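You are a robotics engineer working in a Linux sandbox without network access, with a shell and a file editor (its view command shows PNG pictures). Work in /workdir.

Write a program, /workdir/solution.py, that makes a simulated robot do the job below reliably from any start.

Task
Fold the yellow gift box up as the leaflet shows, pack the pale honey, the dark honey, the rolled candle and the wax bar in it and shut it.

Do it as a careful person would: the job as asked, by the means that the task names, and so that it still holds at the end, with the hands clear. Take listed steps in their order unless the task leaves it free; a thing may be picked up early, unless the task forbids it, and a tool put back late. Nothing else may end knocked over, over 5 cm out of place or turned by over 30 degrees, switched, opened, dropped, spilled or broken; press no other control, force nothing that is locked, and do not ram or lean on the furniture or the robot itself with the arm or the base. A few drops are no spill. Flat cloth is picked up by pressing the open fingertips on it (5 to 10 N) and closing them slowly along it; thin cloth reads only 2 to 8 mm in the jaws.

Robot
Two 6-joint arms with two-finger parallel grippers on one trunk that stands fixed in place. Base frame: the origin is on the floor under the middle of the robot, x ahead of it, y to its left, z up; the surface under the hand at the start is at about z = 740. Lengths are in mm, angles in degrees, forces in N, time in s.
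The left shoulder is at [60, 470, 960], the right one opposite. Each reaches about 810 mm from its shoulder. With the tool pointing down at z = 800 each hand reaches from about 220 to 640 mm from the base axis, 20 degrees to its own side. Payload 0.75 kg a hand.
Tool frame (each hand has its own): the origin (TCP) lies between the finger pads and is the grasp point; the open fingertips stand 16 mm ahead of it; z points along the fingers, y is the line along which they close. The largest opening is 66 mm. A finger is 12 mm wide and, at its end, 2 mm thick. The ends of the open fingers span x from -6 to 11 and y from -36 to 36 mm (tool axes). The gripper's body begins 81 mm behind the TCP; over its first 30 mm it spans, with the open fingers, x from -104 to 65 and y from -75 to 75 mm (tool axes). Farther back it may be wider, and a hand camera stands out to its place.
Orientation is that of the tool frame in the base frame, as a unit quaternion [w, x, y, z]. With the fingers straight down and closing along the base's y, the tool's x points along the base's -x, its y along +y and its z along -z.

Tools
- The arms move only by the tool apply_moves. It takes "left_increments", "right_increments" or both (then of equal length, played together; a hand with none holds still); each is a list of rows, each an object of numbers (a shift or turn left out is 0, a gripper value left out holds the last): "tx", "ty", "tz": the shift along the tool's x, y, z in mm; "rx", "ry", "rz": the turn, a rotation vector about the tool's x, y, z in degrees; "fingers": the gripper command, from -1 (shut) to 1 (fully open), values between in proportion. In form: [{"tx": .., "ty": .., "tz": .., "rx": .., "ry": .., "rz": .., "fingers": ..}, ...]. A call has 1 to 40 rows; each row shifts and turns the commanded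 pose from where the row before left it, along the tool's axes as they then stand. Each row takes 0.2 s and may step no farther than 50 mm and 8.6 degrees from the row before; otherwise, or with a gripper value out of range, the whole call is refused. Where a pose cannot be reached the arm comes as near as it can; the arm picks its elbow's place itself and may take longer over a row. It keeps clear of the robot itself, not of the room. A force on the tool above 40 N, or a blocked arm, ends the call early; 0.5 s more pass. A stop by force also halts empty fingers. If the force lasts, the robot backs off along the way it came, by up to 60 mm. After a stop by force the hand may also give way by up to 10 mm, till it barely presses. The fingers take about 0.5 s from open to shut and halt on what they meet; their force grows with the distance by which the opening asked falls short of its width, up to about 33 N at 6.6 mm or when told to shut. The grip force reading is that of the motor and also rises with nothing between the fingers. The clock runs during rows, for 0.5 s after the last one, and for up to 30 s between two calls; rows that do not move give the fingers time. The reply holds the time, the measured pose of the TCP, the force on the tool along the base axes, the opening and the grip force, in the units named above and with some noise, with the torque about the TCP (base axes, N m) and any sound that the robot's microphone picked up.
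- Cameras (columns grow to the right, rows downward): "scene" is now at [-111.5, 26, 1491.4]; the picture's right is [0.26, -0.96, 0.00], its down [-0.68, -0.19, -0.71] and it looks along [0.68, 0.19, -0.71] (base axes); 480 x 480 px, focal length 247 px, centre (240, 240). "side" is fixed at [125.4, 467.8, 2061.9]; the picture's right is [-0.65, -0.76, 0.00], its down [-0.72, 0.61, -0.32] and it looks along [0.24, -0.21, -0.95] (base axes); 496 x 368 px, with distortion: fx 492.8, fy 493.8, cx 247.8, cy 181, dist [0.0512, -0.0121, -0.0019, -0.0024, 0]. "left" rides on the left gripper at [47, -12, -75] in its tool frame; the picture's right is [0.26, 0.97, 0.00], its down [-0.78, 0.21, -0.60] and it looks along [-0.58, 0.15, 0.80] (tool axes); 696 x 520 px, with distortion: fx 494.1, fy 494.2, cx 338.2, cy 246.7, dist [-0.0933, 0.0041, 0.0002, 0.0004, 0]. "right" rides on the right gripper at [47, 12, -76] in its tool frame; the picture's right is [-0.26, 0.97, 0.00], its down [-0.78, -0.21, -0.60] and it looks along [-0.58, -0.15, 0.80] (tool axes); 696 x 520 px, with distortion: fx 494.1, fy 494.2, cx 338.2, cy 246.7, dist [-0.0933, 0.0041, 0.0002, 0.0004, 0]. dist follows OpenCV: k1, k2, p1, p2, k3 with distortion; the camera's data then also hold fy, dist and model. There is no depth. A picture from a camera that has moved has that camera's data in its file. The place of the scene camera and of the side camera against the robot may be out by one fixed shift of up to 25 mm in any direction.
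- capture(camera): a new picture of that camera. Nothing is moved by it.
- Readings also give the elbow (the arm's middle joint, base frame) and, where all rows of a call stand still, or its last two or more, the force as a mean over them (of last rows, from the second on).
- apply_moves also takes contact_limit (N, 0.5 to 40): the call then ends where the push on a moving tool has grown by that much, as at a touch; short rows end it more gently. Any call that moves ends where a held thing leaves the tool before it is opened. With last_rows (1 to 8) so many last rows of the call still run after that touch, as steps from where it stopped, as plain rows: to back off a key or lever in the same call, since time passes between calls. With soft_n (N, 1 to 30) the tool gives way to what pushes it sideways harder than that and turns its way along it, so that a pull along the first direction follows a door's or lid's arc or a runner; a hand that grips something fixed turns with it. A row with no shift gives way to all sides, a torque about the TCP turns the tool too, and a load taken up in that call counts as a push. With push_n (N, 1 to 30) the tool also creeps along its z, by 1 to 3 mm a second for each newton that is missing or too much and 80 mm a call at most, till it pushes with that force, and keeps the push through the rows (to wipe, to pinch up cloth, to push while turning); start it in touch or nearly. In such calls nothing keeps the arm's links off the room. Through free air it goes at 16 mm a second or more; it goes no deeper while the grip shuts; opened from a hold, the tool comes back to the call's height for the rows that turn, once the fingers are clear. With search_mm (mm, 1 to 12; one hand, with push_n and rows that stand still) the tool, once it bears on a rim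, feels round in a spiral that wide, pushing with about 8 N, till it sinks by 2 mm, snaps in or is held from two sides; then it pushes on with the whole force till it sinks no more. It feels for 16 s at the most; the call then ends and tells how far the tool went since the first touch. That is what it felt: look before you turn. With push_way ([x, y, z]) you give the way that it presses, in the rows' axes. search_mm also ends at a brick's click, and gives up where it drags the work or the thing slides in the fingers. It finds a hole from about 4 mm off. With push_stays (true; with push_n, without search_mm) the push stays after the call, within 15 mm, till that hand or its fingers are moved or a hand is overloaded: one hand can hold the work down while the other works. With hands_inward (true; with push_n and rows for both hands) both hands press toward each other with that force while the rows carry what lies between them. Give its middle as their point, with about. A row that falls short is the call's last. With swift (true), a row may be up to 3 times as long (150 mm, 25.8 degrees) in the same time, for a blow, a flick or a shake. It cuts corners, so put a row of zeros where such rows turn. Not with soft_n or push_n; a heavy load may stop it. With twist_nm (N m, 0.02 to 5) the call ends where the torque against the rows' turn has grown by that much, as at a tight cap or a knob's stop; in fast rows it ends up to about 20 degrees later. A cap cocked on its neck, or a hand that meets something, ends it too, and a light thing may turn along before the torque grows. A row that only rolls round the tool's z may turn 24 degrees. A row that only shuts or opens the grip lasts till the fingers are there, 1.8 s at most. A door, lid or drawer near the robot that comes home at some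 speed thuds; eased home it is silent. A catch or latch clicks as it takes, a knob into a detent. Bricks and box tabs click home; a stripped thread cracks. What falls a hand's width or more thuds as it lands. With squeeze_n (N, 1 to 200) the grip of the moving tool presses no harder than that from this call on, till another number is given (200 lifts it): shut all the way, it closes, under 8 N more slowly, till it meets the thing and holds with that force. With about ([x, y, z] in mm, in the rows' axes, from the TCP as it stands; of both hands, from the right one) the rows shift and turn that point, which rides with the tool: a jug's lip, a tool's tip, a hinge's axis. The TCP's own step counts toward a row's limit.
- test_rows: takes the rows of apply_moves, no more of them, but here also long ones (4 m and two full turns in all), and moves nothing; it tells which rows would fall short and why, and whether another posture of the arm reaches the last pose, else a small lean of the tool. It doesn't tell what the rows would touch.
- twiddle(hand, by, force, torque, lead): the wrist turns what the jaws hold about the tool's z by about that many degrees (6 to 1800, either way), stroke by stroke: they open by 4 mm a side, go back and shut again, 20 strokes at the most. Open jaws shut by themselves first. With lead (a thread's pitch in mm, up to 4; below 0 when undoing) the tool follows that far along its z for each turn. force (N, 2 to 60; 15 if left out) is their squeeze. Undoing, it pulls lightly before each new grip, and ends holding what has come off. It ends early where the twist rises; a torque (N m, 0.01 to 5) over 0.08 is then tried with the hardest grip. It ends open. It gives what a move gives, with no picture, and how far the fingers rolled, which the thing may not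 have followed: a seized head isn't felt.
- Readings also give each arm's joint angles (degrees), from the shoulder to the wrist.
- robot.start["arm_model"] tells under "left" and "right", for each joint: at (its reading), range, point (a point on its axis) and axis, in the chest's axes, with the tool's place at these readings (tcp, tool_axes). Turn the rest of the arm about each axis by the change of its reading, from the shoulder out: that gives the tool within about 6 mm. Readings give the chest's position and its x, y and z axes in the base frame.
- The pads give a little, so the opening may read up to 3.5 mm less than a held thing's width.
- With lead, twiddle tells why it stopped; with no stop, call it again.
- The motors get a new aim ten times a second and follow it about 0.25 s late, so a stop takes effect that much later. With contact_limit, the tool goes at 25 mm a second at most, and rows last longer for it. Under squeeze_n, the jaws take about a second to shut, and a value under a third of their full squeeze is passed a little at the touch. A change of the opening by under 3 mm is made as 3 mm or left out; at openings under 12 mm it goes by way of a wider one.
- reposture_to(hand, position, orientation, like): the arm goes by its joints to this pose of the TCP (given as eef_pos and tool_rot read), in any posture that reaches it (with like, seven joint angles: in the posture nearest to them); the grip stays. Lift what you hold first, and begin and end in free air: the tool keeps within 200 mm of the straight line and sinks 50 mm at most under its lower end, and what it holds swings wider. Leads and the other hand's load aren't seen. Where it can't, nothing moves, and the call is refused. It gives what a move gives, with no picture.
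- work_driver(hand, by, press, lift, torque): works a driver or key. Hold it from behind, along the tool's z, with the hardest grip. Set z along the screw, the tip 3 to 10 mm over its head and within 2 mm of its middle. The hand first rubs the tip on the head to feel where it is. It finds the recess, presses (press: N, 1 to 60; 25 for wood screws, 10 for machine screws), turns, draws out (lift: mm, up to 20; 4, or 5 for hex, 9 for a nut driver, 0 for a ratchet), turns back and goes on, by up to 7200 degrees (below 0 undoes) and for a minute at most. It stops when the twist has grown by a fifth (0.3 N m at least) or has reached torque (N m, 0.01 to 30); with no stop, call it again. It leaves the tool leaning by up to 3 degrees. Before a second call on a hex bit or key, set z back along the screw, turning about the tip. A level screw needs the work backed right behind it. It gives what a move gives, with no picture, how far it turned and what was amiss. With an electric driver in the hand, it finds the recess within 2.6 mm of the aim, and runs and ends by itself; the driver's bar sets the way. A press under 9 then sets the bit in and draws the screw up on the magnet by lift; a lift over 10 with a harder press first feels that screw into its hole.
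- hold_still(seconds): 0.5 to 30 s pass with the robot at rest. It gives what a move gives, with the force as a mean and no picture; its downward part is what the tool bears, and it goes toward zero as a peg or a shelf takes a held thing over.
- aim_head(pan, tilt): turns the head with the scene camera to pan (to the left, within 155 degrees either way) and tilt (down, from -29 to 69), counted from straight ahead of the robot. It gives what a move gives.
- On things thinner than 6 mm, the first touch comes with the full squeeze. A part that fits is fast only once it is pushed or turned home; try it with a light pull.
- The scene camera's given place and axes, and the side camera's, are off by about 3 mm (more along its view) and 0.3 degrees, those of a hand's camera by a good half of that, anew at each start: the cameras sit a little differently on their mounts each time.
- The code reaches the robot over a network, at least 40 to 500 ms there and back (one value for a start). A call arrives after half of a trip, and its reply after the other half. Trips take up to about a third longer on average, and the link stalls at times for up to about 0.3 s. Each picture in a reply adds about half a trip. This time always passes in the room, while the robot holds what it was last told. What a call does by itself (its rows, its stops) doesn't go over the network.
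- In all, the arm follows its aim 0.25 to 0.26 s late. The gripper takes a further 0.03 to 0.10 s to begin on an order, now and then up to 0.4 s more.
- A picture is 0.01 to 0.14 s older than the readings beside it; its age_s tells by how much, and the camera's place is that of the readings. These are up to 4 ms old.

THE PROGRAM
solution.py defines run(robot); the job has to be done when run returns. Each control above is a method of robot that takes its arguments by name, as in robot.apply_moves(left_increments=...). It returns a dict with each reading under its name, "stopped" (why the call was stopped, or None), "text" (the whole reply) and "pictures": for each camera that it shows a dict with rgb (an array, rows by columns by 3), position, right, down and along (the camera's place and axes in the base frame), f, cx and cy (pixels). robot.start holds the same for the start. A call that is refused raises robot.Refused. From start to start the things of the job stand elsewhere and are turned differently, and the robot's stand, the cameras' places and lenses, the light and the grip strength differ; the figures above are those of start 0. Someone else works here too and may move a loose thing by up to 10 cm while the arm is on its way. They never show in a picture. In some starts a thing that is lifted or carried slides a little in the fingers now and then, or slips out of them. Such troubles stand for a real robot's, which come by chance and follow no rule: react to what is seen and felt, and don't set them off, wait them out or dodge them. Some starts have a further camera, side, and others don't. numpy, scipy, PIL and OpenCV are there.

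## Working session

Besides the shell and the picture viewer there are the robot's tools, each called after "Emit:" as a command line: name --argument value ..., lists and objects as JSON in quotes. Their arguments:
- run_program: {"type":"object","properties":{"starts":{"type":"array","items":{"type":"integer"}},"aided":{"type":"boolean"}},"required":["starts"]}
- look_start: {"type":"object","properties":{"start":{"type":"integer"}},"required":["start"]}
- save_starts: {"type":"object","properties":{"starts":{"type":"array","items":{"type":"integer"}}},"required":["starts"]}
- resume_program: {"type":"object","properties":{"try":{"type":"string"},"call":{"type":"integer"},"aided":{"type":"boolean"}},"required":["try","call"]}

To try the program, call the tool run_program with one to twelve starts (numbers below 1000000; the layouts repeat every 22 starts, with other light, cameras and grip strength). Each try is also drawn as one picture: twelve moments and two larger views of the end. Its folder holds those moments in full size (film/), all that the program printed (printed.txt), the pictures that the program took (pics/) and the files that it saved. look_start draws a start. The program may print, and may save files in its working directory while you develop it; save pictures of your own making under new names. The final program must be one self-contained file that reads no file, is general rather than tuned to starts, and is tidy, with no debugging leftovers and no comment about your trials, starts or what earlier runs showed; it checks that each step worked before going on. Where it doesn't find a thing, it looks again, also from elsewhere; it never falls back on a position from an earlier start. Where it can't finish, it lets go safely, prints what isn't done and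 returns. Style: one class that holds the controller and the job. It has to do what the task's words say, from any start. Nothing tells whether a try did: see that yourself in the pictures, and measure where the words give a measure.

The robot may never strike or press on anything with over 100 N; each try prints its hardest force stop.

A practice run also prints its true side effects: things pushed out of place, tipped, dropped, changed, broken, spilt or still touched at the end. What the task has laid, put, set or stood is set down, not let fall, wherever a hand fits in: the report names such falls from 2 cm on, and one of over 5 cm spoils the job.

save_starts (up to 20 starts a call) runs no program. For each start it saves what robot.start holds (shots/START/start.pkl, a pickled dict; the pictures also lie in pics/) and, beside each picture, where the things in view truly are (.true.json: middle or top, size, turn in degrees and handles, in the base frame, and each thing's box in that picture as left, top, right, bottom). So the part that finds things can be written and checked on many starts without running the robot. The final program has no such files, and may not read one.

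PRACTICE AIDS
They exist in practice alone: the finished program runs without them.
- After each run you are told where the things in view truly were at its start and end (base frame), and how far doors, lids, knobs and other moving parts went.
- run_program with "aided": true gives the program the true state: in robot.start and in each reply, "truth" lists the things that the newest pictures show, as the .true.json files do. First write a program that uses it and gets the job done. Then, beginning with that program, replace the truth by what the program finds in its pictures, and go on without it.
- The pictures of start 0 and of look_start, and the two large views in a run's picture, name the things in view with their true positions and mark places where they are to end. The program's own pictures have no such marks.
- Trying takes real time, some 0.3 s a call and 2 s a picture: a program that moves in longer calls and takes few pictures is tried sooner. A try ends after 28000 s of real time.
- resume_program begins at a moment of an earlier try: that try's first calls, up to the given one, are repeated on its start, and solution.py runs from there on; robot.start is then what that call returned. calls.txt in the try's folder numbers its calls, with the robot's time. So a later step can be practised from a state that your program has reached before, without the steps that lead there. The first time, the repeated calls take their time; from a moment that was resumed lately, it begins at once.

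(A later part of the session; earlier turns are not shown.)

View /workdir/v/a.png

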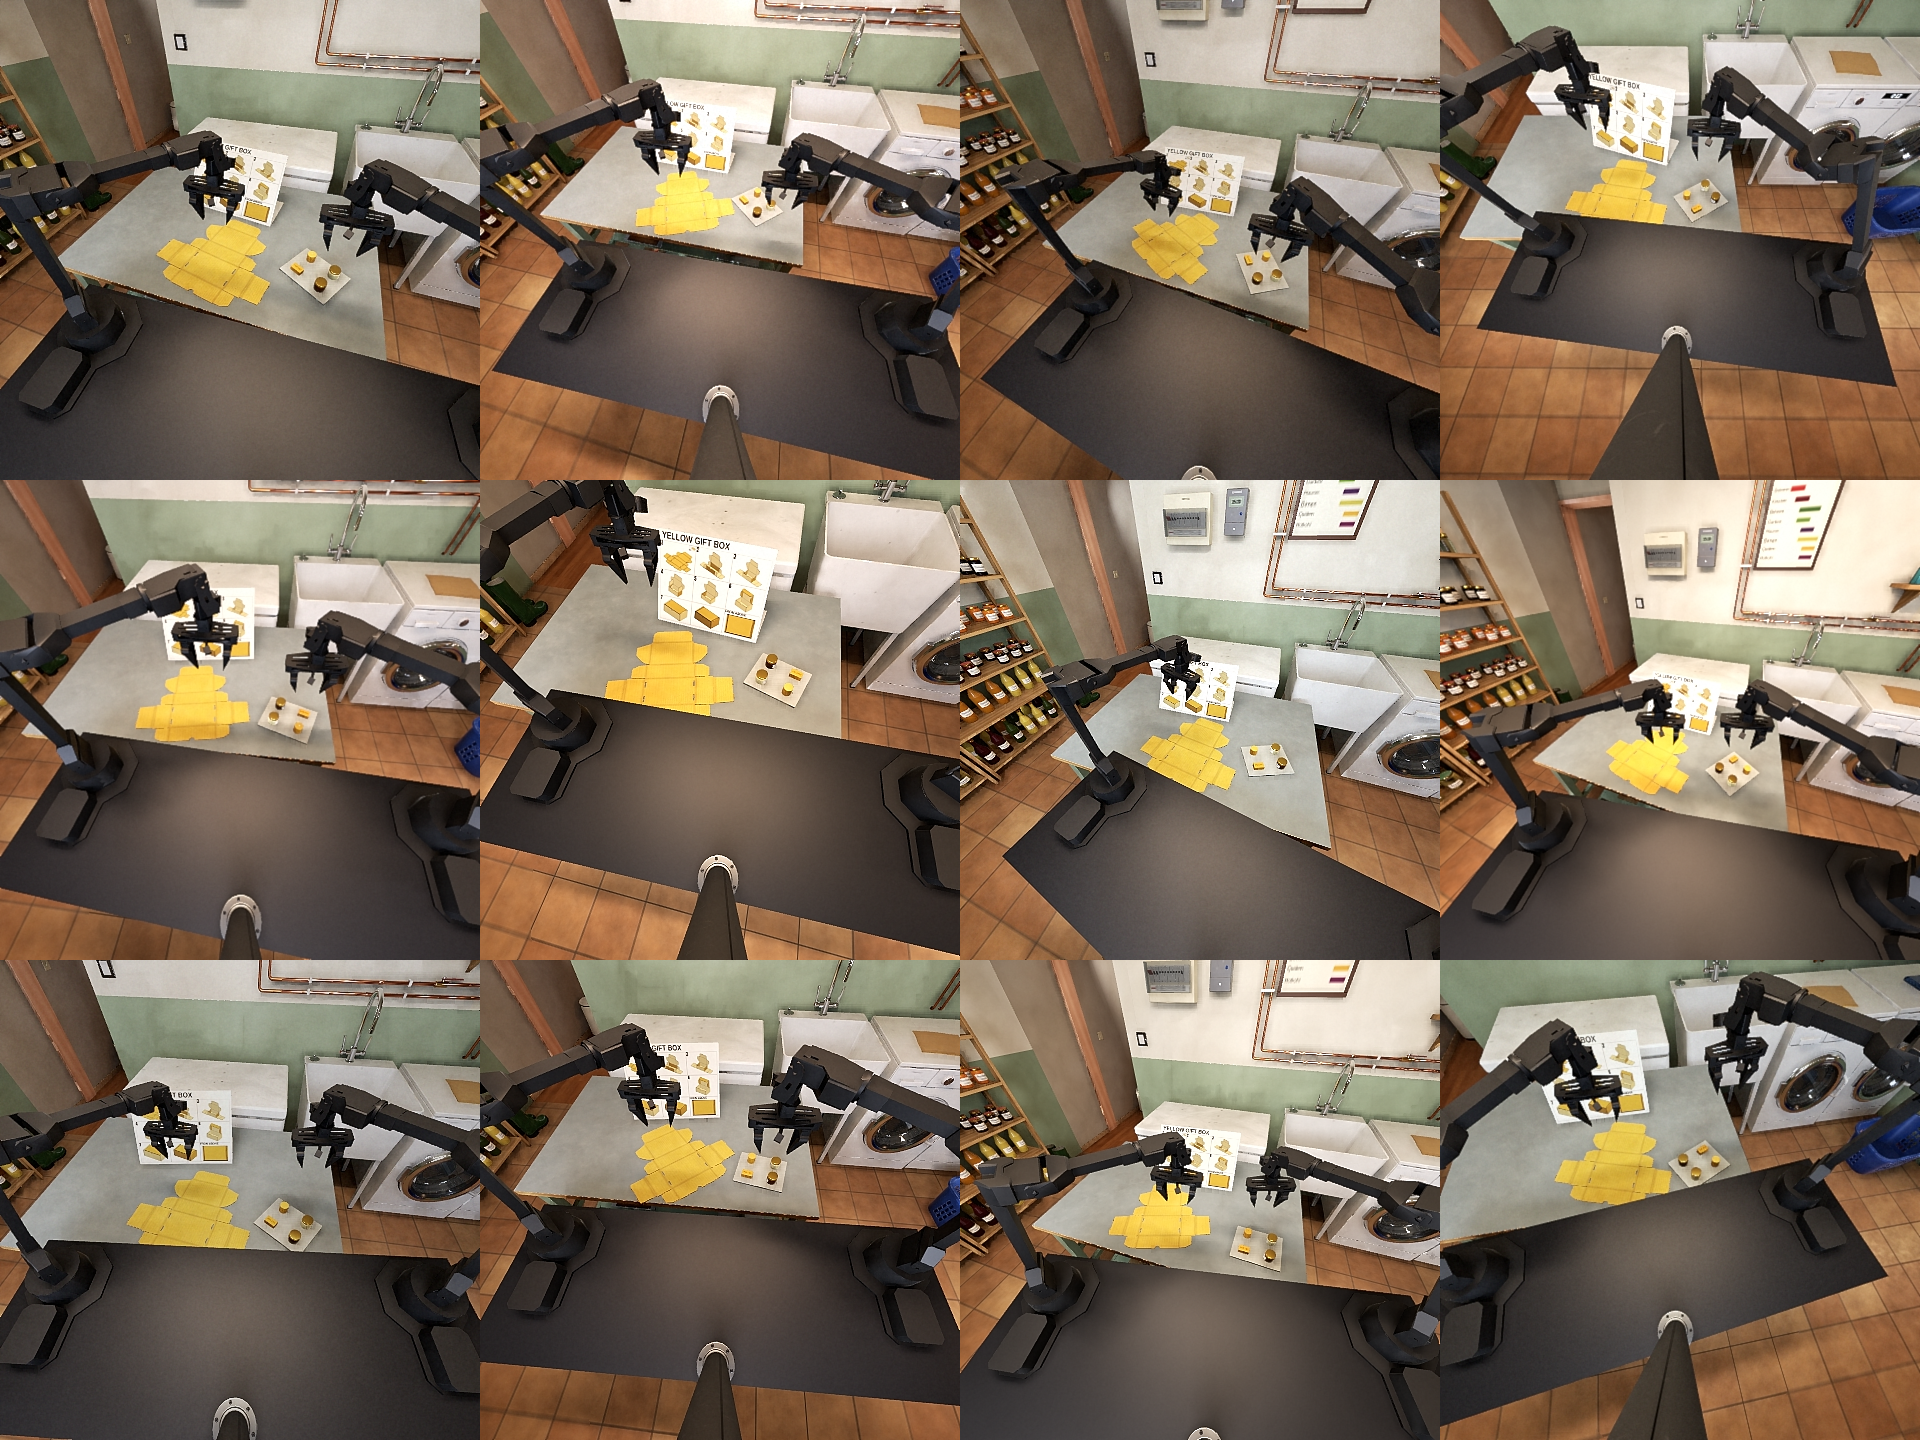

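View /workdir/v/b.png

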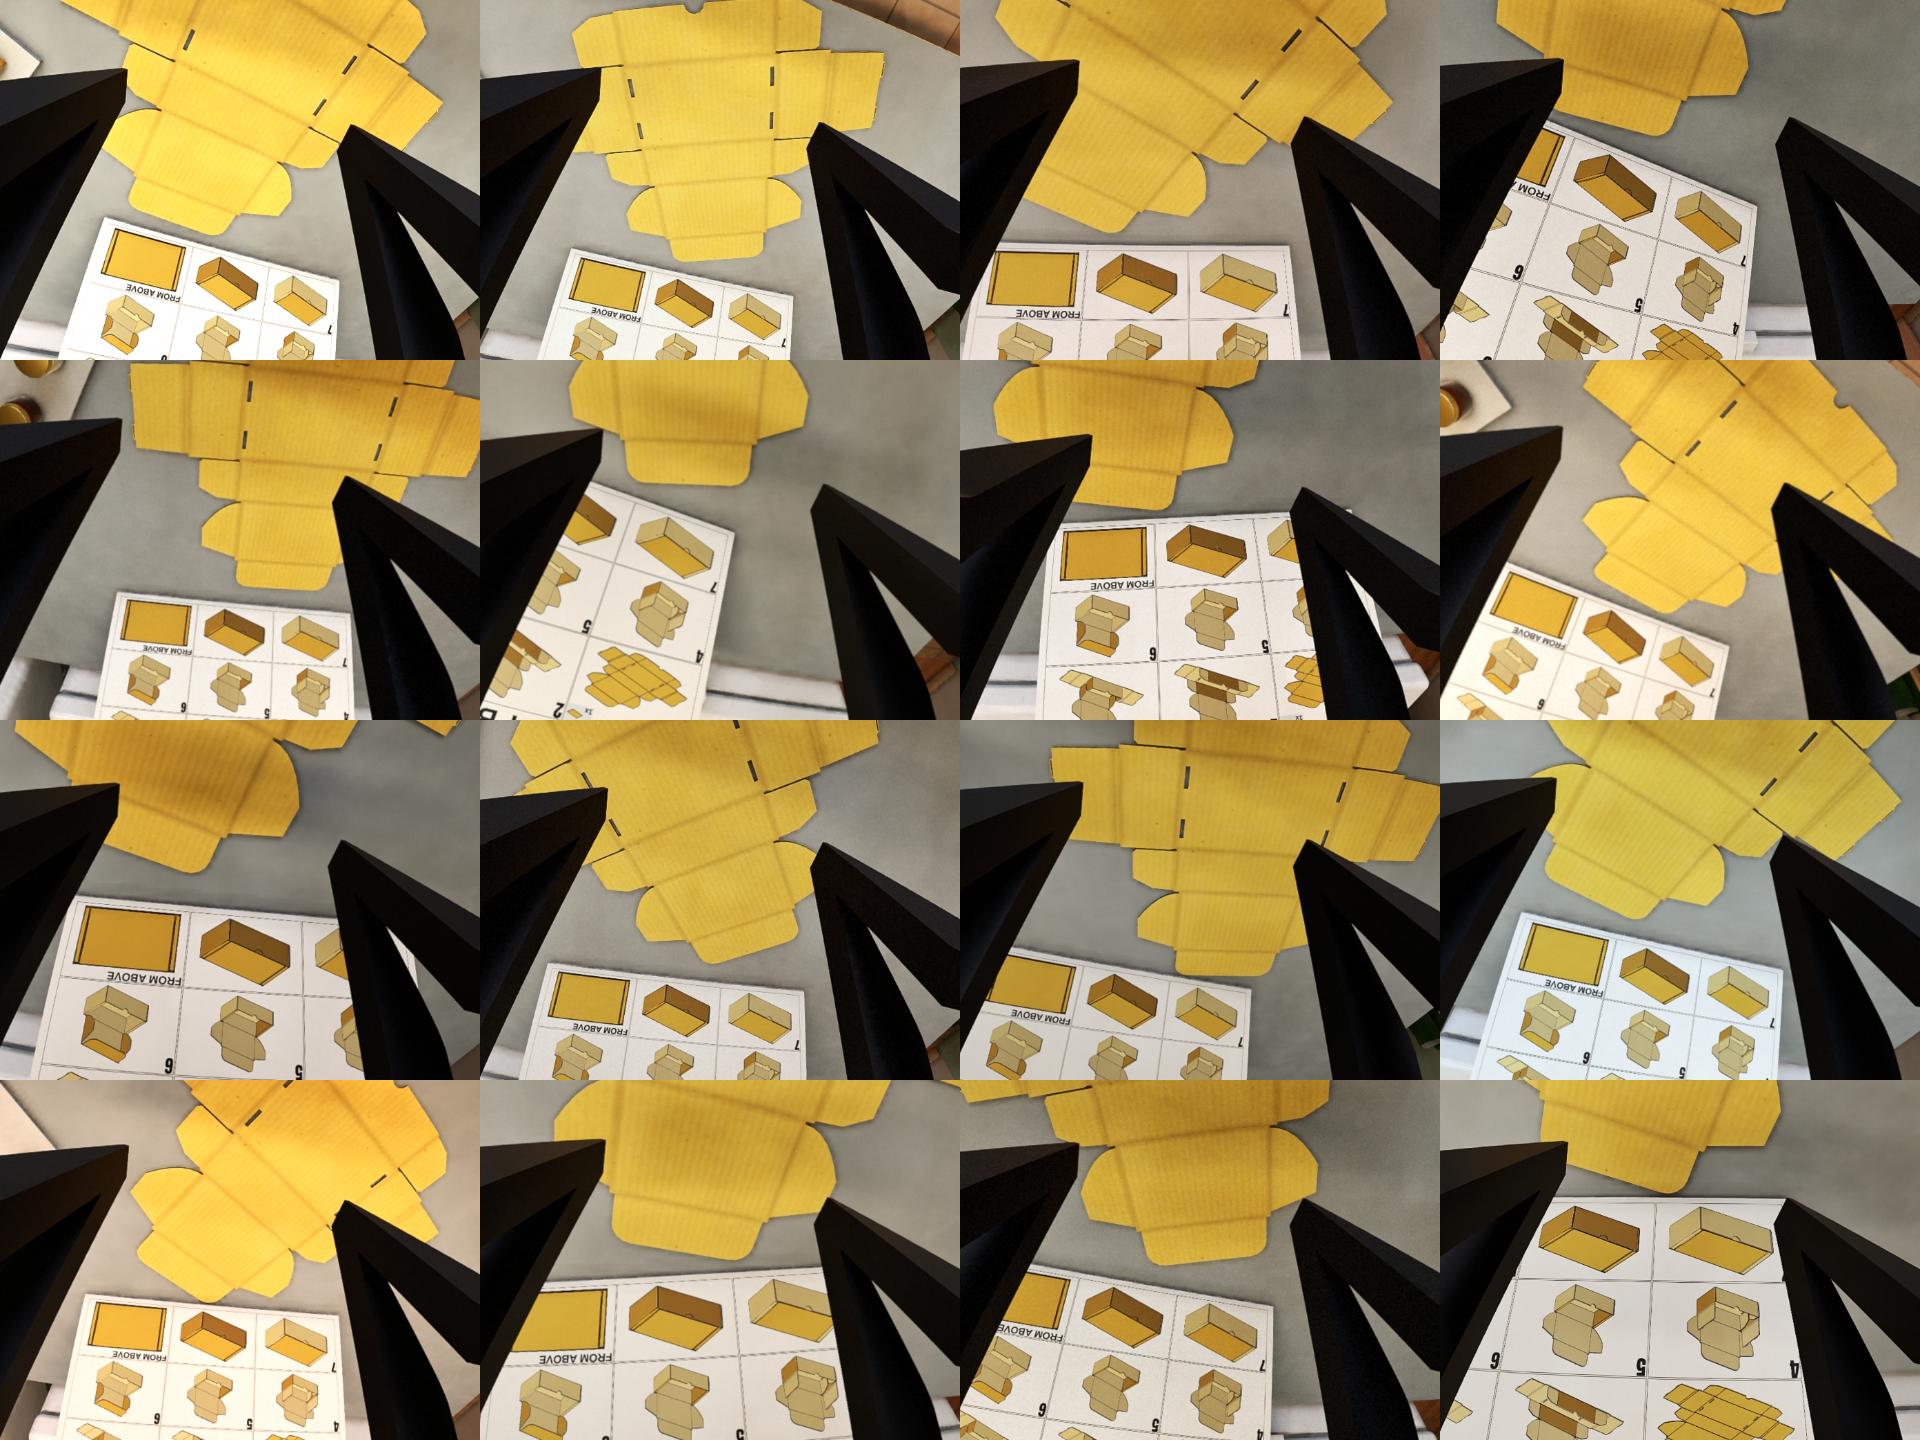

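```bash
cd /workdir; cat > lib0.py <<'E'
import numpy as np, cv2, pickle
from scipy.spatial.transform import Rotation as Rot, Slerp
np.set_printoptions(precision=1,suppress=True,linewidth=200)
def qR(q): return Rot.from_quat([q[1],q[2],q[3],q[0]]).as_matrix()
def Rq(R):
    q=Rot.from_matrix(R).as_quat(); return [q[3],q[0],q[1],q[2]]
def rv(v): return Rot.from_rotvec(np.radians(np.asarray(v,float))).as_matrix()
DOWN=np.diag([-1.,1,-1])
class B:
    def __init__(s,robot):
        s.r=robot; s.last=robot.start
        s.cmd={h:(np.array(s.last[h+'_eef_pos'],float),qR(s.last[h+'_tool_rot'])) for h in('left','right')}
    def meas(s,h): return np.array(s.last[h+'_eef_pos'],float),qR(s.last[h+'_tool_rot'])
    def rows(s,h,p,R,n,f=None):
        p0,R0=s.cmd[h]; w=Rot.from_matrix(R0.T@R).as_rotvec(degrees=True); out=[]
        for i in range(n):
            Ri=R0@rv(w*i/n); t=Ri.T@(p-p0)/n
            d=dict(zip(('tx','ty','tz','rx','ry','rz'),map(float,np.r_[t,w/n])))
            if f is not None: d['fingers']=f
            out.append(d)
        return out
    def go(s,h,p,R=None,f=None,step=30,**k):
        p=np.array(p,float); p0,R0=s.cmd[h]
        if R is None: R=R0
        a=np.degrees(Rot.from_matrix(R0.T@R).magnitude())
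        n=int(max(1,np.ceil(np.linalg.norm(p-p0)/step),np.ceil(a/7)))
        rows=s.rows(h,p,R,n,f)
        for i in range(0,n,40):
            s.last=s.r.apply_moves(**{h+'_increments':rows[i:i+40]},**k)
        s.cmd[h]=(p,R)
        m,Rm=s.meas(h)
        print(h,'cmd',p,'err',m-p,'rot',Rot.from_matrix(Rm@R.T).as_rotvec(degrees=True),'F',s.last[h+'_force'],s.last['stopped'])
        return s.last
E
cat lib0.py > solution.py; cat >> solution.py <<'E'
def run(robot):
    b=B(robot)
    print([x for x in dir(robot) if not x.startswith('_')])
    print(robot.start.get('truth'))
    r=b.go('left',[400,300,1000],DOWN@rv([0,0,0]))
    print(r['text']); print(r.keys(), r['pictures'].keys())
    r=b.go('left',[520,260,960],rv([0,-20,0])@DOWN)
    r=robot.capture(camera='left'); print(r['text'])
    r=b.go('left',[560,230,1000],rv([0,-30,0])@DOWN)
    r=robot.capture(camera='left')
    r=b.go('left',[400,260,1000],DOWN)
    r=b.go('left',[400,260,1000],DOWN)
    r=b.go('left',[400,260,1000],DOWN)
    r=b.go('left',[350,290,1000],rv([0,30,0])@DOWN)
    r=robot.capture(camera='left')
    r=b.go('left',[350,290,900],rv([0,30,0])@DOWN,f=-1)
    r=robot.capture(camera='left')
    r=b.go('left',[400,200,900],DOWN,f=-1)
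    r=b.go('right',[400,-100,950],rv([45,0,0])@rv([0,0,90])@DOWN,f=-1)
    r=robot.capture(camera='right')
    r=robot.capture(camera='scene')
    r=robot.capture(camera='side')
E
```

```text
(no output)
```

Emit:
run_program --starts '[0]' --aided true

```text
start 0: the program ran to its end; ended at 23 s after 17 calls; force stops 0; side effects: none; picture: runs/002_start0/film.png
truly, at the start (base frame, mm): yellow gift box middle [401.0, 294.0, 741.0], turned -104.0 degrees; pale honey middle [479.0, -148.0, 767.0], turned 146.0 degrees; yellow gift box inside top [405.0, 293.0, 743.0], turned -104.0 degrees; dark honey middle [413.0, -103.0, 767.0], turned 146.0 degrees; rolled candle middle [536.0, -65.0, 765.0], turned 146.0 degrees; wax bar middle [469.0, -20.0, 758.0], turned -124.0 degrees; yellow gift box right outer wall middle [370.0, 173.0, 741.0], turned to -0.0 degrees (shut 90.0, open 0.0); yellow gift box right front ear middle [288.0, 204.0, 741.0], turned to -0.0 degrees (shut 90.0, open 0.0); honey gift fittings board middle [474.0, -84.0, 744.0], turned 146.0 degrees; yellow gift box right wall top middle [361.0, 139.0, 741.0], turned to 0.0 degrees (shut 90.0, open 0.0); yellow gift box front wall middle [316.0, 316.0, 741.0], turned to 0.0 degrees (shut 90.0, open 0.0); yellow gift box right back ear middle [456.0, 161.0, 741.0], turned to 0.0 degrees (shut 90.0, open 0.0); yellow gift box right inner wall middle [353.0, 106.0, 741.0], turned to 0.0 degrees (shut 90.0, open 0.0); yellow gift box back wall middle [486.0, 272.0, 741.0], turned to -0.0 degrees (shut 90.0, open 0.0); yellow gift box left front ear middle [345.0, 427.0, 741.0], turned to -0.0 degrees (shut 90.0, open 0.0); yellow gift box left outer wall middle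 [432.0, 415.0, 741.0], turned to -0.0 degrees (shut 90.0, open 0.0)
truly, at the end (base frame, mm): yellow gift box middle [401.0, 294.0, 741.0], turned -104.0 degrees; pale honey middle [479.0, -148.0, 767.0], turned 146.0 degrees; yellow gift box inside top [405.0, 293.0, 743.0], turned -104.0 degrees; dark honey middle [413.0, -103.0, 767.0], turned 146.0 degrees; rolled candle middle [536.0, -65.0, 765.0], turned 146.0 degrees; wax bar middle [469.0, -20.0, 758.0], turned -124.0 degrees; yellow gift box right outer wall middle [370.0, 173.0, 741.0], turned to -0.0 degrees (shut 90.0, open 0.0); yellow gift box right back ear middle [456.0, 161.0, 741.0], turned to 0.0 degrees (shut 90.0, open 0.0); yellow gift box right wall top middle [361.0, 139.0, 741.0], turned to 0.0 degrees (shut 90.0, open 0.0); yellow gift box back wall middle [486.0, 272.0, 741.0], turned to -0.0 degrees (shut 90.0, open 0.0); yellow gift box right front ear middle [288.0, 204.0, 741.0], turned to -0.0 degrees (shut 90.0, open 0.0); yellow gift box right inner wall middle [353.0, 106.0, 741.0], turned to 0.0 degrees (shut 90.0, open 0.0); yellow gift box front wall middle [316.0, 316.0, 741.0], turned to 0.0 degrees (shut 90.0, open 0.0); yellow gift box right lid wing middle [544.0, 149.0, 741.0], turned to 0.0 degrees (shut 90.0, open 0.0); honey gift fittings board middle [474.0, -84.0, 744.0], turned 146.0 degrees; yellow gift box lid middle [570.0, 251.0, 741.0], turned to -0.0 degrees (shut 90.0, open 0.0)
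truly, parts that move: yellow gift box right outer wall turns from 90 (shut) to 0 (open) degrees: -0 at the start, -0 to -0 on the way, -0 at the end; yellow gift box right front ear turns from 90 (shut) to 0 (open) degrees: -0 at the start, -0 to -0 on the way, -0 at the end; yellow gift box right wall top turns from 90 (shut) to 0 (open) degrees: 0 at the start, 0 to 0 on the way, 0 at the end; yellow gift box front wall turns from 90 (shut) to 0 (open) degrees: 0 at the start, 0 to 0 on the way, 0 at the end; yellow gift box right back ear turns from 90 (shut) to 0 (open) degrees: 0 at the start, 0 to 0 on the way, 0 at the end; yellow gift box right inner wall turns from 90 (shut) to 0 (open) degrees: 0 at the start, 0 to 0 on the way, 0 at the end; yellow gift box back wall turns from 90 (shut) to 0 (open) degrees: -0 at the start, -0 to -0 on the way, -0 at the end; yellow gift box left front ear turns from 90 (shut) to 0 (open) degrees: -0 at the start, -0 to -0 on the way, -0 at the end
41.0]], 'moves': 'turns', 'axis': [0.97, -0.25, 0.0], 'pivot': [337.0, 403.0, 741.0], 'now': -0.0, 'shut_open': [90.0, 0.0]}, {'name': 'yellow gift box left outer wall', 'centre': [432.0, 415.0, 741.0], 'moves': 'turns', 'axis': [0.97, -0.25, 0.0], 'pivot': [424.0, 385.0, 741.0], 'now': -0.0, 'shut_open': [90.0, 0.0]}]
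left cmd [ 400.  300. 1000.] err [-1.9 -1.1  6.2] rot [-0.2 -0.3  0.2] F [0.2, -0.5, 3.5] None
clock: 1.5
left_eef_pos: [398.1, 298.9, 1006.2]
left_tool_rot: [0.003, -0.002, 1.0, -0.002]
left_force: [0.2, -0.5, 3.5]
left_moment: [0.17, 0.18, 0.02]
left_gripper_width: 66.1
left_grasp_force: 0.0
left_joint angles: [26.8, 4.2, 0.0, 95.1, 0.2, 80.2, 26.9]
left_elbow: [132.9, 433.0, 1255.2]
right_eef_pos: [339.7, -101.9, 1030.4]
right_tool_rot: [-0.003, 0.0, 1.0, -0.006]
right_force: [0.8, 1.4, 1.0]
right_moment: [-0.1, 0.0, 0.0]
right_gripper_width: 66.1
right_grasp_force: 0.1
right_joint angles: [52.8, 21.6, 0.0, 66.0, 0.0, 93.3, 52.7]
right_elbow: [160.1, -337.9, 1217.0]
left joints allow a turn about the tool's z of: [200.0, -140.0]
chest position: [-0.0, 0.1, 960.2]
chest axes: [[1.0, 0.0, 0.0], [0.0, 1.0, 0.0], [0.0, 0.0, 1.0]]
head pan, tilt: [15.2, 45.0]
dict_keys(['stopped', 'text', 'clock', 'left_eef_pos', 'left_tool_rot', 'left_force', 'left_moment', 'left_gripper_width', 'left_grasp_force', 'left_joint angles', 'left_elbow', 'right_eef_pos', 'right_tool_rot', 'right_force', 'right_moment', 'right_gripper_width', 'right_grasp_force', 'right_joint angles', 'right_elbow', "left joints allow a turn about the tool's z of", 'chest position', 'chest axes', 'head pan, tilt', 'truth', 'pictures']) dict_keys([])
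left cmd [520. 260. 960.] err [-4.1  2.6  2.6] rot [-0.3  0.7  0.3] F [-7.3, 4.6, 0.1] None
taken
left cmd [ 560.  230. 1000.] err [-3.7  3.5  1.1] rot [-0.1  0.6  0.2] F [-7.2, 4.2, -0.5] None
left cmd [ 400.  260. 1000.] err [ 4.  -1.3 -8.4] rot [0.5 0.6 0.5] F [8.4, -4.3, -0.5] None
left cmd [ 400.  260. 1000.] err [ 3.2 -1.2 -8.7] rot [0.5 0.8 0.2] F [7.6, -4.3, 0.4] None
left cmd [ 400.  260. 1000.] err [ 3.2 -1.2 -8.7] rot [0.5 0.8 0.2] F [7.9, -4.4, -0.2] None
left cmd [ 350.  290. 1000.] err [-2.  -0.8  2.3] rot [-0.2 -0.6  0.1] F [-8.0, 3.1, -1.3] None
left cmd [350. 290. 900.] err [ 1.9 -2.1  6.7] rot [-0.3 -0.6  0.2] F [0.1, -0.6, 4.2] None
left cmd [400. 200. 900.] err [-2.7  3.7 -7.4] rot [1.  1.6 0.1] F [-2.2, 1.3, -2.0] None
right cmd [ 400. -100.  950.] err [-1.7  0.9  3.9] rot [ 0.  -0.5 -0.1] F [-5.2, -3.2, -0.4] None
```

```bash
cd /workdir; ls -R runs/002_start0; cat runs/002_start0/calls.txt; head -c 600 runs/002_start0/printed.txt; python3 - <<'E'
import cv2,glob,numpy as np
fs=sorted(glob.glob('runs/002_start0/pics/*.png')); print(fs)
E
```

```text
runs/002_start0:
calls.txt
film
film.png
pics
printed.txt
solution.py

runs/002_start0/film:
00_0s.png
01_0s.png
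02_5s.png
03_5s.png
04_12s.png
05_12s.png
06_21s.png
07_21s.png
08_22s.png
09_22s.png
10_23s.png
11_23s.png

runs/002_start0/pics:
000_left.json
000_left.png
000_right.json
000_right.png
000_scene.json
000_scene.png
000_side.json
000_side.png
003_left.json
003_left.png
006_left.json
006_left.png
012_left.json
012_left.png
014_left.json
014_left.png
018_right.json
018_right.png
019_scene.json
019_scene.png
020_side.json
020_side.png
1 1.5 s apply_moves
2 3.4 s apply_moves
3 3.8 s capture
4 5.5 s apply_moves
5 5.9 s capture
6 8.1 s apply_moves
7 9.2 s apply_moves
8 10.3 s apply_moves
9 12.2 s apply_moves
10 12.6 s capture
11 14.4 s apply_moves
12 14.8 s capture
13 16.8 s apply_moves
14 20.7 s apply_moves
15 21.1 s capture
16 21.7 s capture
17 22.3 s capture
['Refused', 'start']
[{'name': 'yellow gift box', 'centre': [401.0, 294.0, 741.0], 'size': [186.0, 113.0, 3.0], 'yaw': -104.0, 'tilt': 0, 'foot_top_z': [740.0, 743.0]}, {'name': 'pale honey', 'centre': [479.0, -148.0, 767.0], 'size': [40.0, 40.0, 39.0], 'yaw': 146.0, 'tilt': 0, 'foot_top_z': [748.0, 787.0]}, {'name': 'yellow gift box inside', 'top': [405.0, 293.0, 743.0], 'size': [142.0, 86.0], 'yaw': -104.0}, {'name': 'dark honey', 'centre': [413.0, -103.0, 767.0], 'size': [40.0, 40.0, 39.0], 'yaw': 146.0, 'tilt': 0, 'foot_top_z': [748.0, 787.0]}, {'name': 'rolled candle', 'centre': [536.0, -['runs/002_start0/pics/000_left.png', 'runs/002_start0/pics/000_right.png', 'runs/002_start0/pics/000_scene.png', 'runs/002_start0/pics/000_side.png', 'runs/002_start0/pics/003_left.png', 'runs/002_start0/pics/006_left.png', 'runs/002_start0/pics/012_left.png', 'runs/002_start0/pics/014_left.png', 'runs/002_start0/pics/018_right.png', 'runs/002_start0/pics/019_scene.png', 'runs/002_start0/pics/020_side.png']
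```

View /workdir/runs/002_start0/film.png

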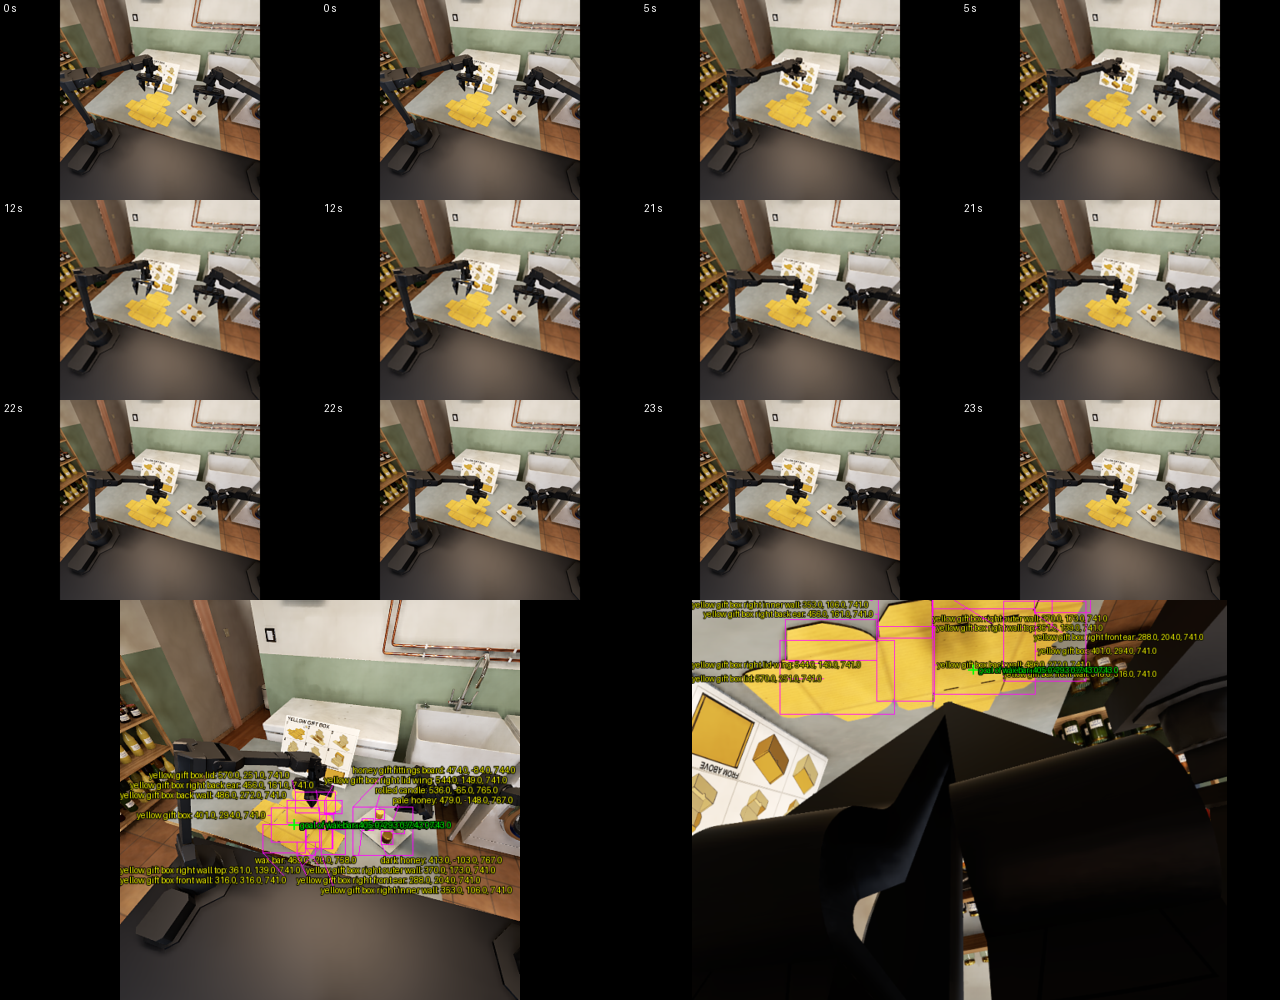

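```bash
cd /workdir; python3 - <<'E'
import cv2,glob,numpy as np
d='runs/002_start0/pics/'
ims=[cv2.rotate(cv2.imread(d+f),cv2.ROTATE_180) for f in ['003_left.png','006_left.png','012_left.png','014_left.png']]
cv2.imwrite('v/a.png',np.vstack([np.hstack(ims[:2]),np.hstack(ims[2:])]))
E
```

```text
(no output)
```

View /workdir/v/a.png

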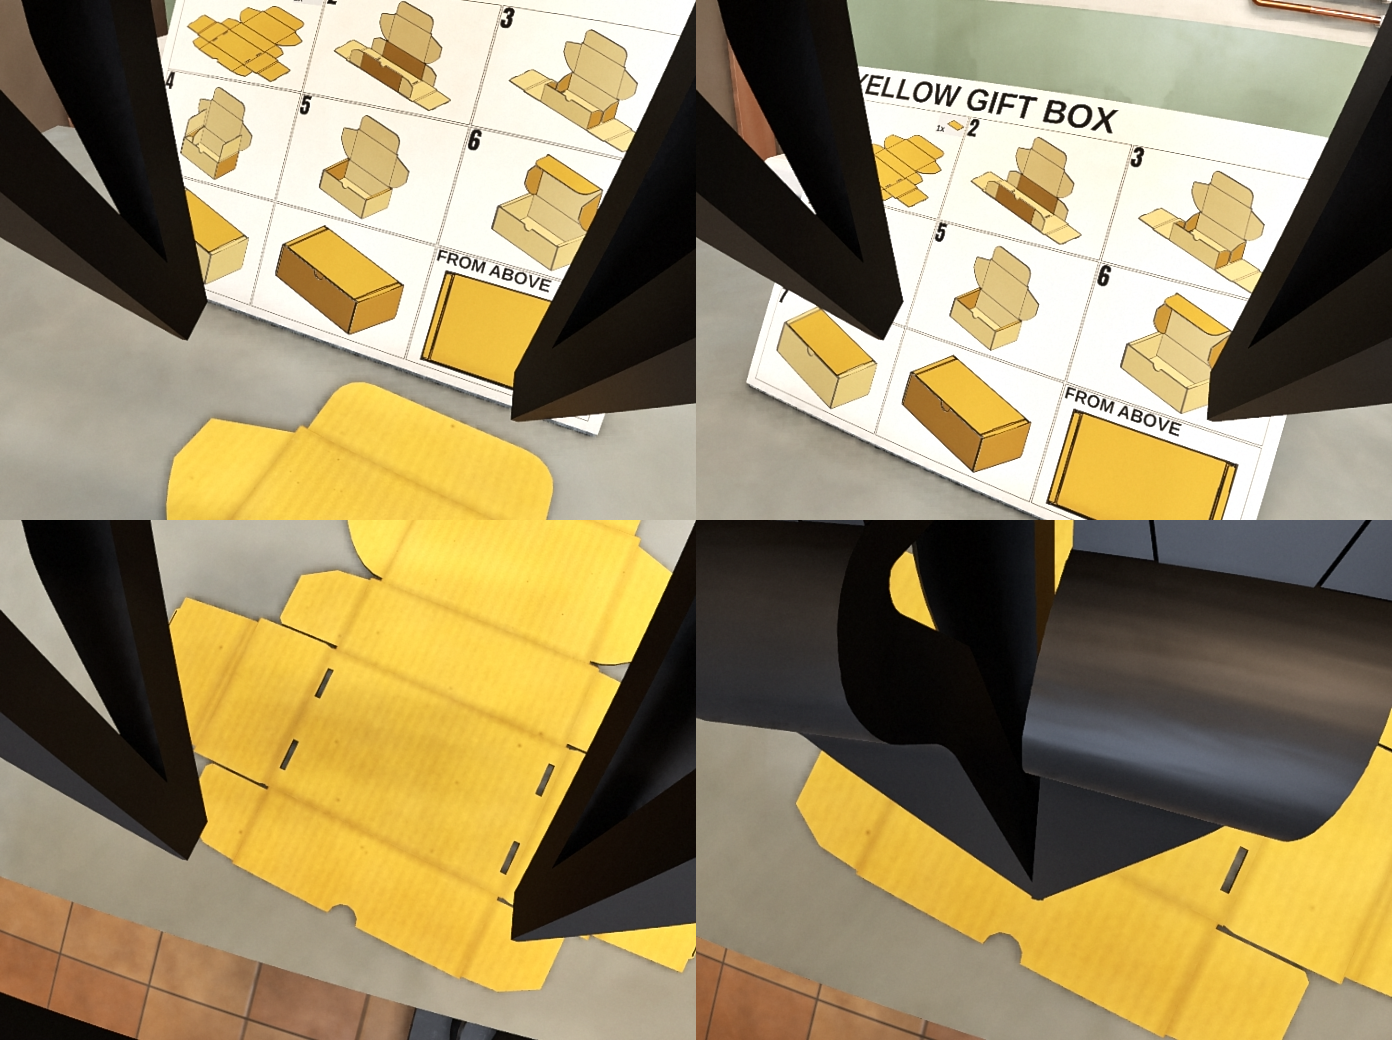

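```bash
cd /workdir; python3 - <<'E'
import cv2,glob,numpy as np
d='runs/002_start0/pics/'
a=cv2.rotate(cv2.imread(d+'003_left.png'),cv2.ROTATE_180)
cv2.imwrite('v/a.png',cv2.resize(a[0:350,160:660],None,fx=2.8,fy=2.8,interpolation=cv2.INTER_CUBIC))
E
```

```text
(no output)
```

View /workdir/v/a.png

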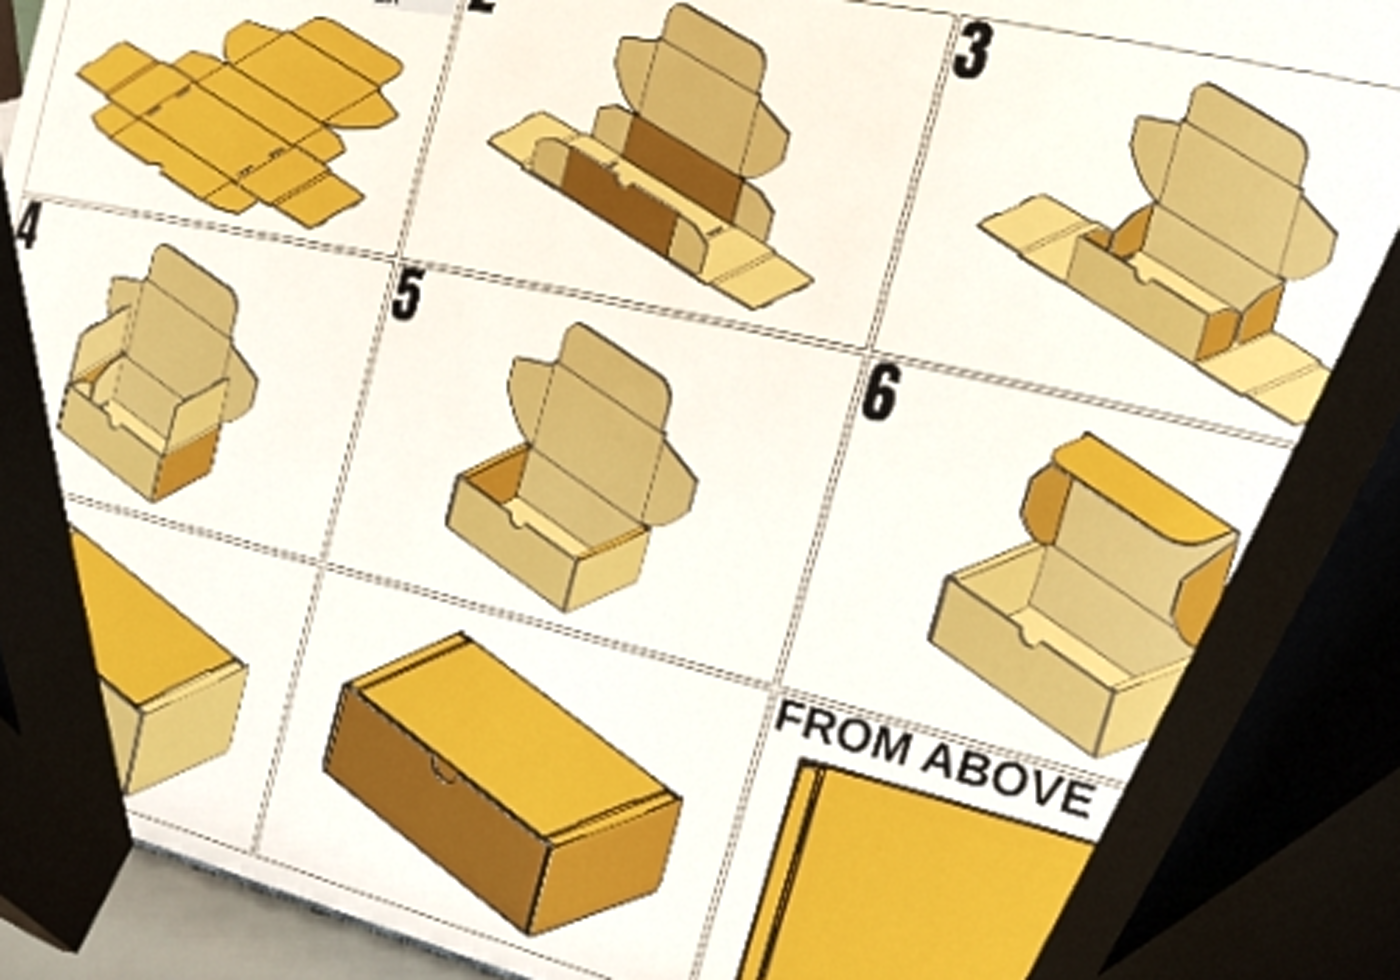

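```bash
cd /workdir; cat > lib1.py <<'E'
import numpy as np, cv2, pickle
from scipy.spatial.transform import Rotation as Rot
np.set_printoptions(precision=1,suppress=True,linewidth=200)
def qR(q): return Rot.from_quat([q[1],q[2],q[3],q[0]]).as_matrix()
def rv(v): return cv2.Rodrigues(np.radians(np.asarray(v,float)))[0]
def lg(R): return Rot.from_matrix(R).as_rotvec(degrees=True)
def Rx(a): return rv([a,0,0])
def Ry(a): return rv([0,a,0])
def Rz(a): return rv([0,0,a])
def T(R=np.eye(3),p=(0,0,0)):
    M=np.eye(4); M[:3,:3]=R; M[:3,3]=p; return M
def inv(M): return T(M[:3,:3].T,-M[:3,:3].T@M[:3,3])
def ap(M,P): return np.asarray(P,float)@M[:3,:3].T+M[:3,3]
DOWN=np.diag([-1.,1,-1])
J=[0,1,3,4,5,6]
class Kin:
    def __init__(s,start,h):
        m=start['arm_model'][h]; C=T(np.array(start['chest axes']).T,start['chest position'])
        s.q0=np.array(m['at'])[J]; s.rng=np.array(m['range'])[J]
        s.pt=ap(C,np.array(m['point'])[J]); s.ax=np.array(m['axis'])[J]@C[:3,:3].T
        s.ax/=np.linalg.norm(s.ax,axis=1)[:,None]
        s.T0=C@T(Rot.from_matrix(np.array(m['tool_axes']).T).as_matrix(),m['tcp'])
    def chain(s,q):
        M=np.eye(4); P=[];A=[]
        for i in range(6):
            P.append(ap(M,s.pt[i])); A.append(M[:3,:3]@s.ax[i])
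            R=rv(s.ax[i]*(q[i]-s.q0[i])); M=M@T(R,s.pt[i]-R@s.pt[i])
        return M@s.T0,np.array(P),np.array(A)
    def fk(s,q): return s.chain(q)[0]
    def jac(s,q):
        M,P,A=s.chain(q)
        return M,np.vstack([np.radians(np.cross(A,M[:3,3]-P)).T,A.T])
    def ik(s,G,q):
        q=np.array(q,float); W=np.array([1,1,1,3,3,3.])
        for _ in range(60):
            M,Jm=s.jac(q); e=np.r_[G[:3,3]-M[:3,3],lg(G[:3,:3]@M[:3,:3].T)]*W
            if np.abs(e).max()<0.02: break
            Jm=Jm*W[:,None]; d=np.linalg.solve(Jm.T@Jm+0.02*np.eye(6),Jm.T@e)
            q=np.clip(q+d/max(1,np.abs(d).max()/15),s.rng[:,0]+1,s.rng[:,1]-1)
        return q,np.abs(e).max()
def campose(c): return T(Rot.from_matrix(np.array([c['right'],c['down'],c['along']]).T).as_matrix(),c['position'])
def Kd(c): return np.array([[c['f'],0,c['cx']],[0,c.get('fy',c['f']),c['cy']],[0,0,1.]]),np.array(c.get('dist',[0]*5),float)
def proj(c,Pc):
    K,d=Kd(c); z=np.maximum(Pc[...,2],1e-3); x=Pc[...,0]/z; y=Pc[...,1]/z; r=np.minimum(x*x+y*y,2.0)
    g=1+d[0]*r+d[1]*r*r+d[4]*r**3
    return np.stack([K[0,0]*(x*g+2*d[2]*x*y+d[3]*(r+2*x*x))+K[0,2],K[1,1]*(y*g+d[2]*(r+2*y*y)+2*d[3]*x*y)+K[1,2]],-1)
def rays(c,uv):
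    K,d=Kd(c); u=cv2.undistortPoints(np.asarray(uv,float).reshape(-1,1,2),K,d).reshape(-1,2)
    return np.c_[u,np.ones(len(u))]
def tool(r,h): return T(qR(r[h+'_tool_rot']),r[h+'_eef_pos'])
def joints(r,h): return np.array(r[h+'_joint angles'])[J]
class B:
    def __init__(s,robot):
        s.r=robot; s.last=robot.start; s.log=[]
        s.kin={h:Kin(robot.start,h) for h in('left','right')}
        s.cmd={h:tool(s.last,h) for h in s.kin}
        s.cam={h:inv(tool(s.last,h))@campose(s.last['pictures'][h]) for h in s.kin}
    def send(s,h,path,f=None,**k):
        rows=[]
        for G in path:
            D=inv(s.cmd[h])@G; d=dict(zip(('tx','ty','tz','rx','ry','rz'),map(float,np.r_[D[:3,3],lg(D[:3,:3])])))
            if f is not None: d['fingers']=f
            rows.append(d); s.cmd[h]=G
        for i in range(0,len(rows),40):
            s.last=s.r.apply_moves(**{h+'_increments':rows[i:i+40]},**k)
            if s.last['stopped']: print('STOP',s.last['stopped']); break
        return s.last
    def go(s,h,G,f=None,step=40,**k):
        A=s.cmd[h]; w=lg(A[:3,:3].T@G[:3,:3]); d=G[:3,3]-A[:3,3]
        n=int(max(1,np.ceil(np.linalg.norm(d)/step),np.ceil(np.linalg.norm(w)/8)))
        return s.send(h,[T(A[:3,:3]@rv(w*i/n),A[:3,3]+d*i/n) for i in range(1,n+1)],f,**k)
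    def snap(s,c,tag=''):
        r=s.r.capture(camera=c); p=dict(r['pictures'][c])
        s.log.append(dict(tag=tag,cam=c,pic=p,read={k:v for k,v in s.last.items() if k!='pictures'},truth=r.get('truth'),cmd=dict(s.cmd)))
        return p
    def save(s): pickle.dump(dict(log=s.log,start={k:v for k,v in s.r.start.items() if k!='pictures'},cam=s.cam),open('log.pkl','wb'))
E
cat lib1.py > solution.py; cat >> solution.py <<'E'
def run(robot):
    b=B(robot); rng=np.random.default_rng(1)
    box=[t for t in robot.start['truth'] if t['name']=='yellow gift box'][0]; c=np.array(box['centre'])
    for h,n in(('left',30),('right',14)):
        home=b.cmd[h].copy(); k=0; q=joints(b.last,h); tries=0
        while k<n and tries<3000:
            tries+=1
            if h=='left':
                R=rv(np.r_[rng.uniform(-35,35,2),0])@Rz(rng.uniform(-130,100))@DOWN
                if k<4: R=Rz([0,-90,60,-120][k])@Ry(33)@DOWN
            else: R=rv([rng.uniform(10,55),rng.uniform(-30,20),0])@Rz(rng.uniform(-30,170))@DOWN
            d=rng.uniform(220,380) if k>3 or h=='right' else 430
            tgt=c+np.r_[rng.uniform(-30,80),rng.uniform(-60,60),0]
            Rc=R@b.cam[h][:3,:3]; v=Rc@np.array([0,-.2,1]); v/=np.linalg.norm(v)
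            if v[2]>-.55: continue
            G=T(Rc,tgt-d*v)@inv(b.cam[h])
            if G[2,3]<850 or G[0,3]<270 and G[2,3]<950 or G[0,3]>560: continue
            A=b.cmd[h]; w=lg(A[:3,:3].T@G[:3,:3]); ok=True; qq=q
            for i in range(1,9):
                qq,e=b.kin[h].ik(T(A[:3,:3]@rv(w*i/8),A[:3,3]+(G[:3,3]-A[:3,3])*i/8),qq)
                if e>.1 or qq[4]<20 or qq[4]>120 or abs(qq[5])>165 or qq[2]<15: ok=False;break
            if not ok: continue
            q=qq; b.go(h,G); b.send(h,[G]); b.snap(h,'cal'); k+=1
            print(h,q,joints(b.last,h)-q,(inv(tool(b.last,h))@b.kin[h].fk(joints(b.last,h)))[:3,3])
        if h=='left': b.go(h,T(Rz(20)@DOWN,[380,600,1000]))
    b.save()
E
```

```text
(no output)
```

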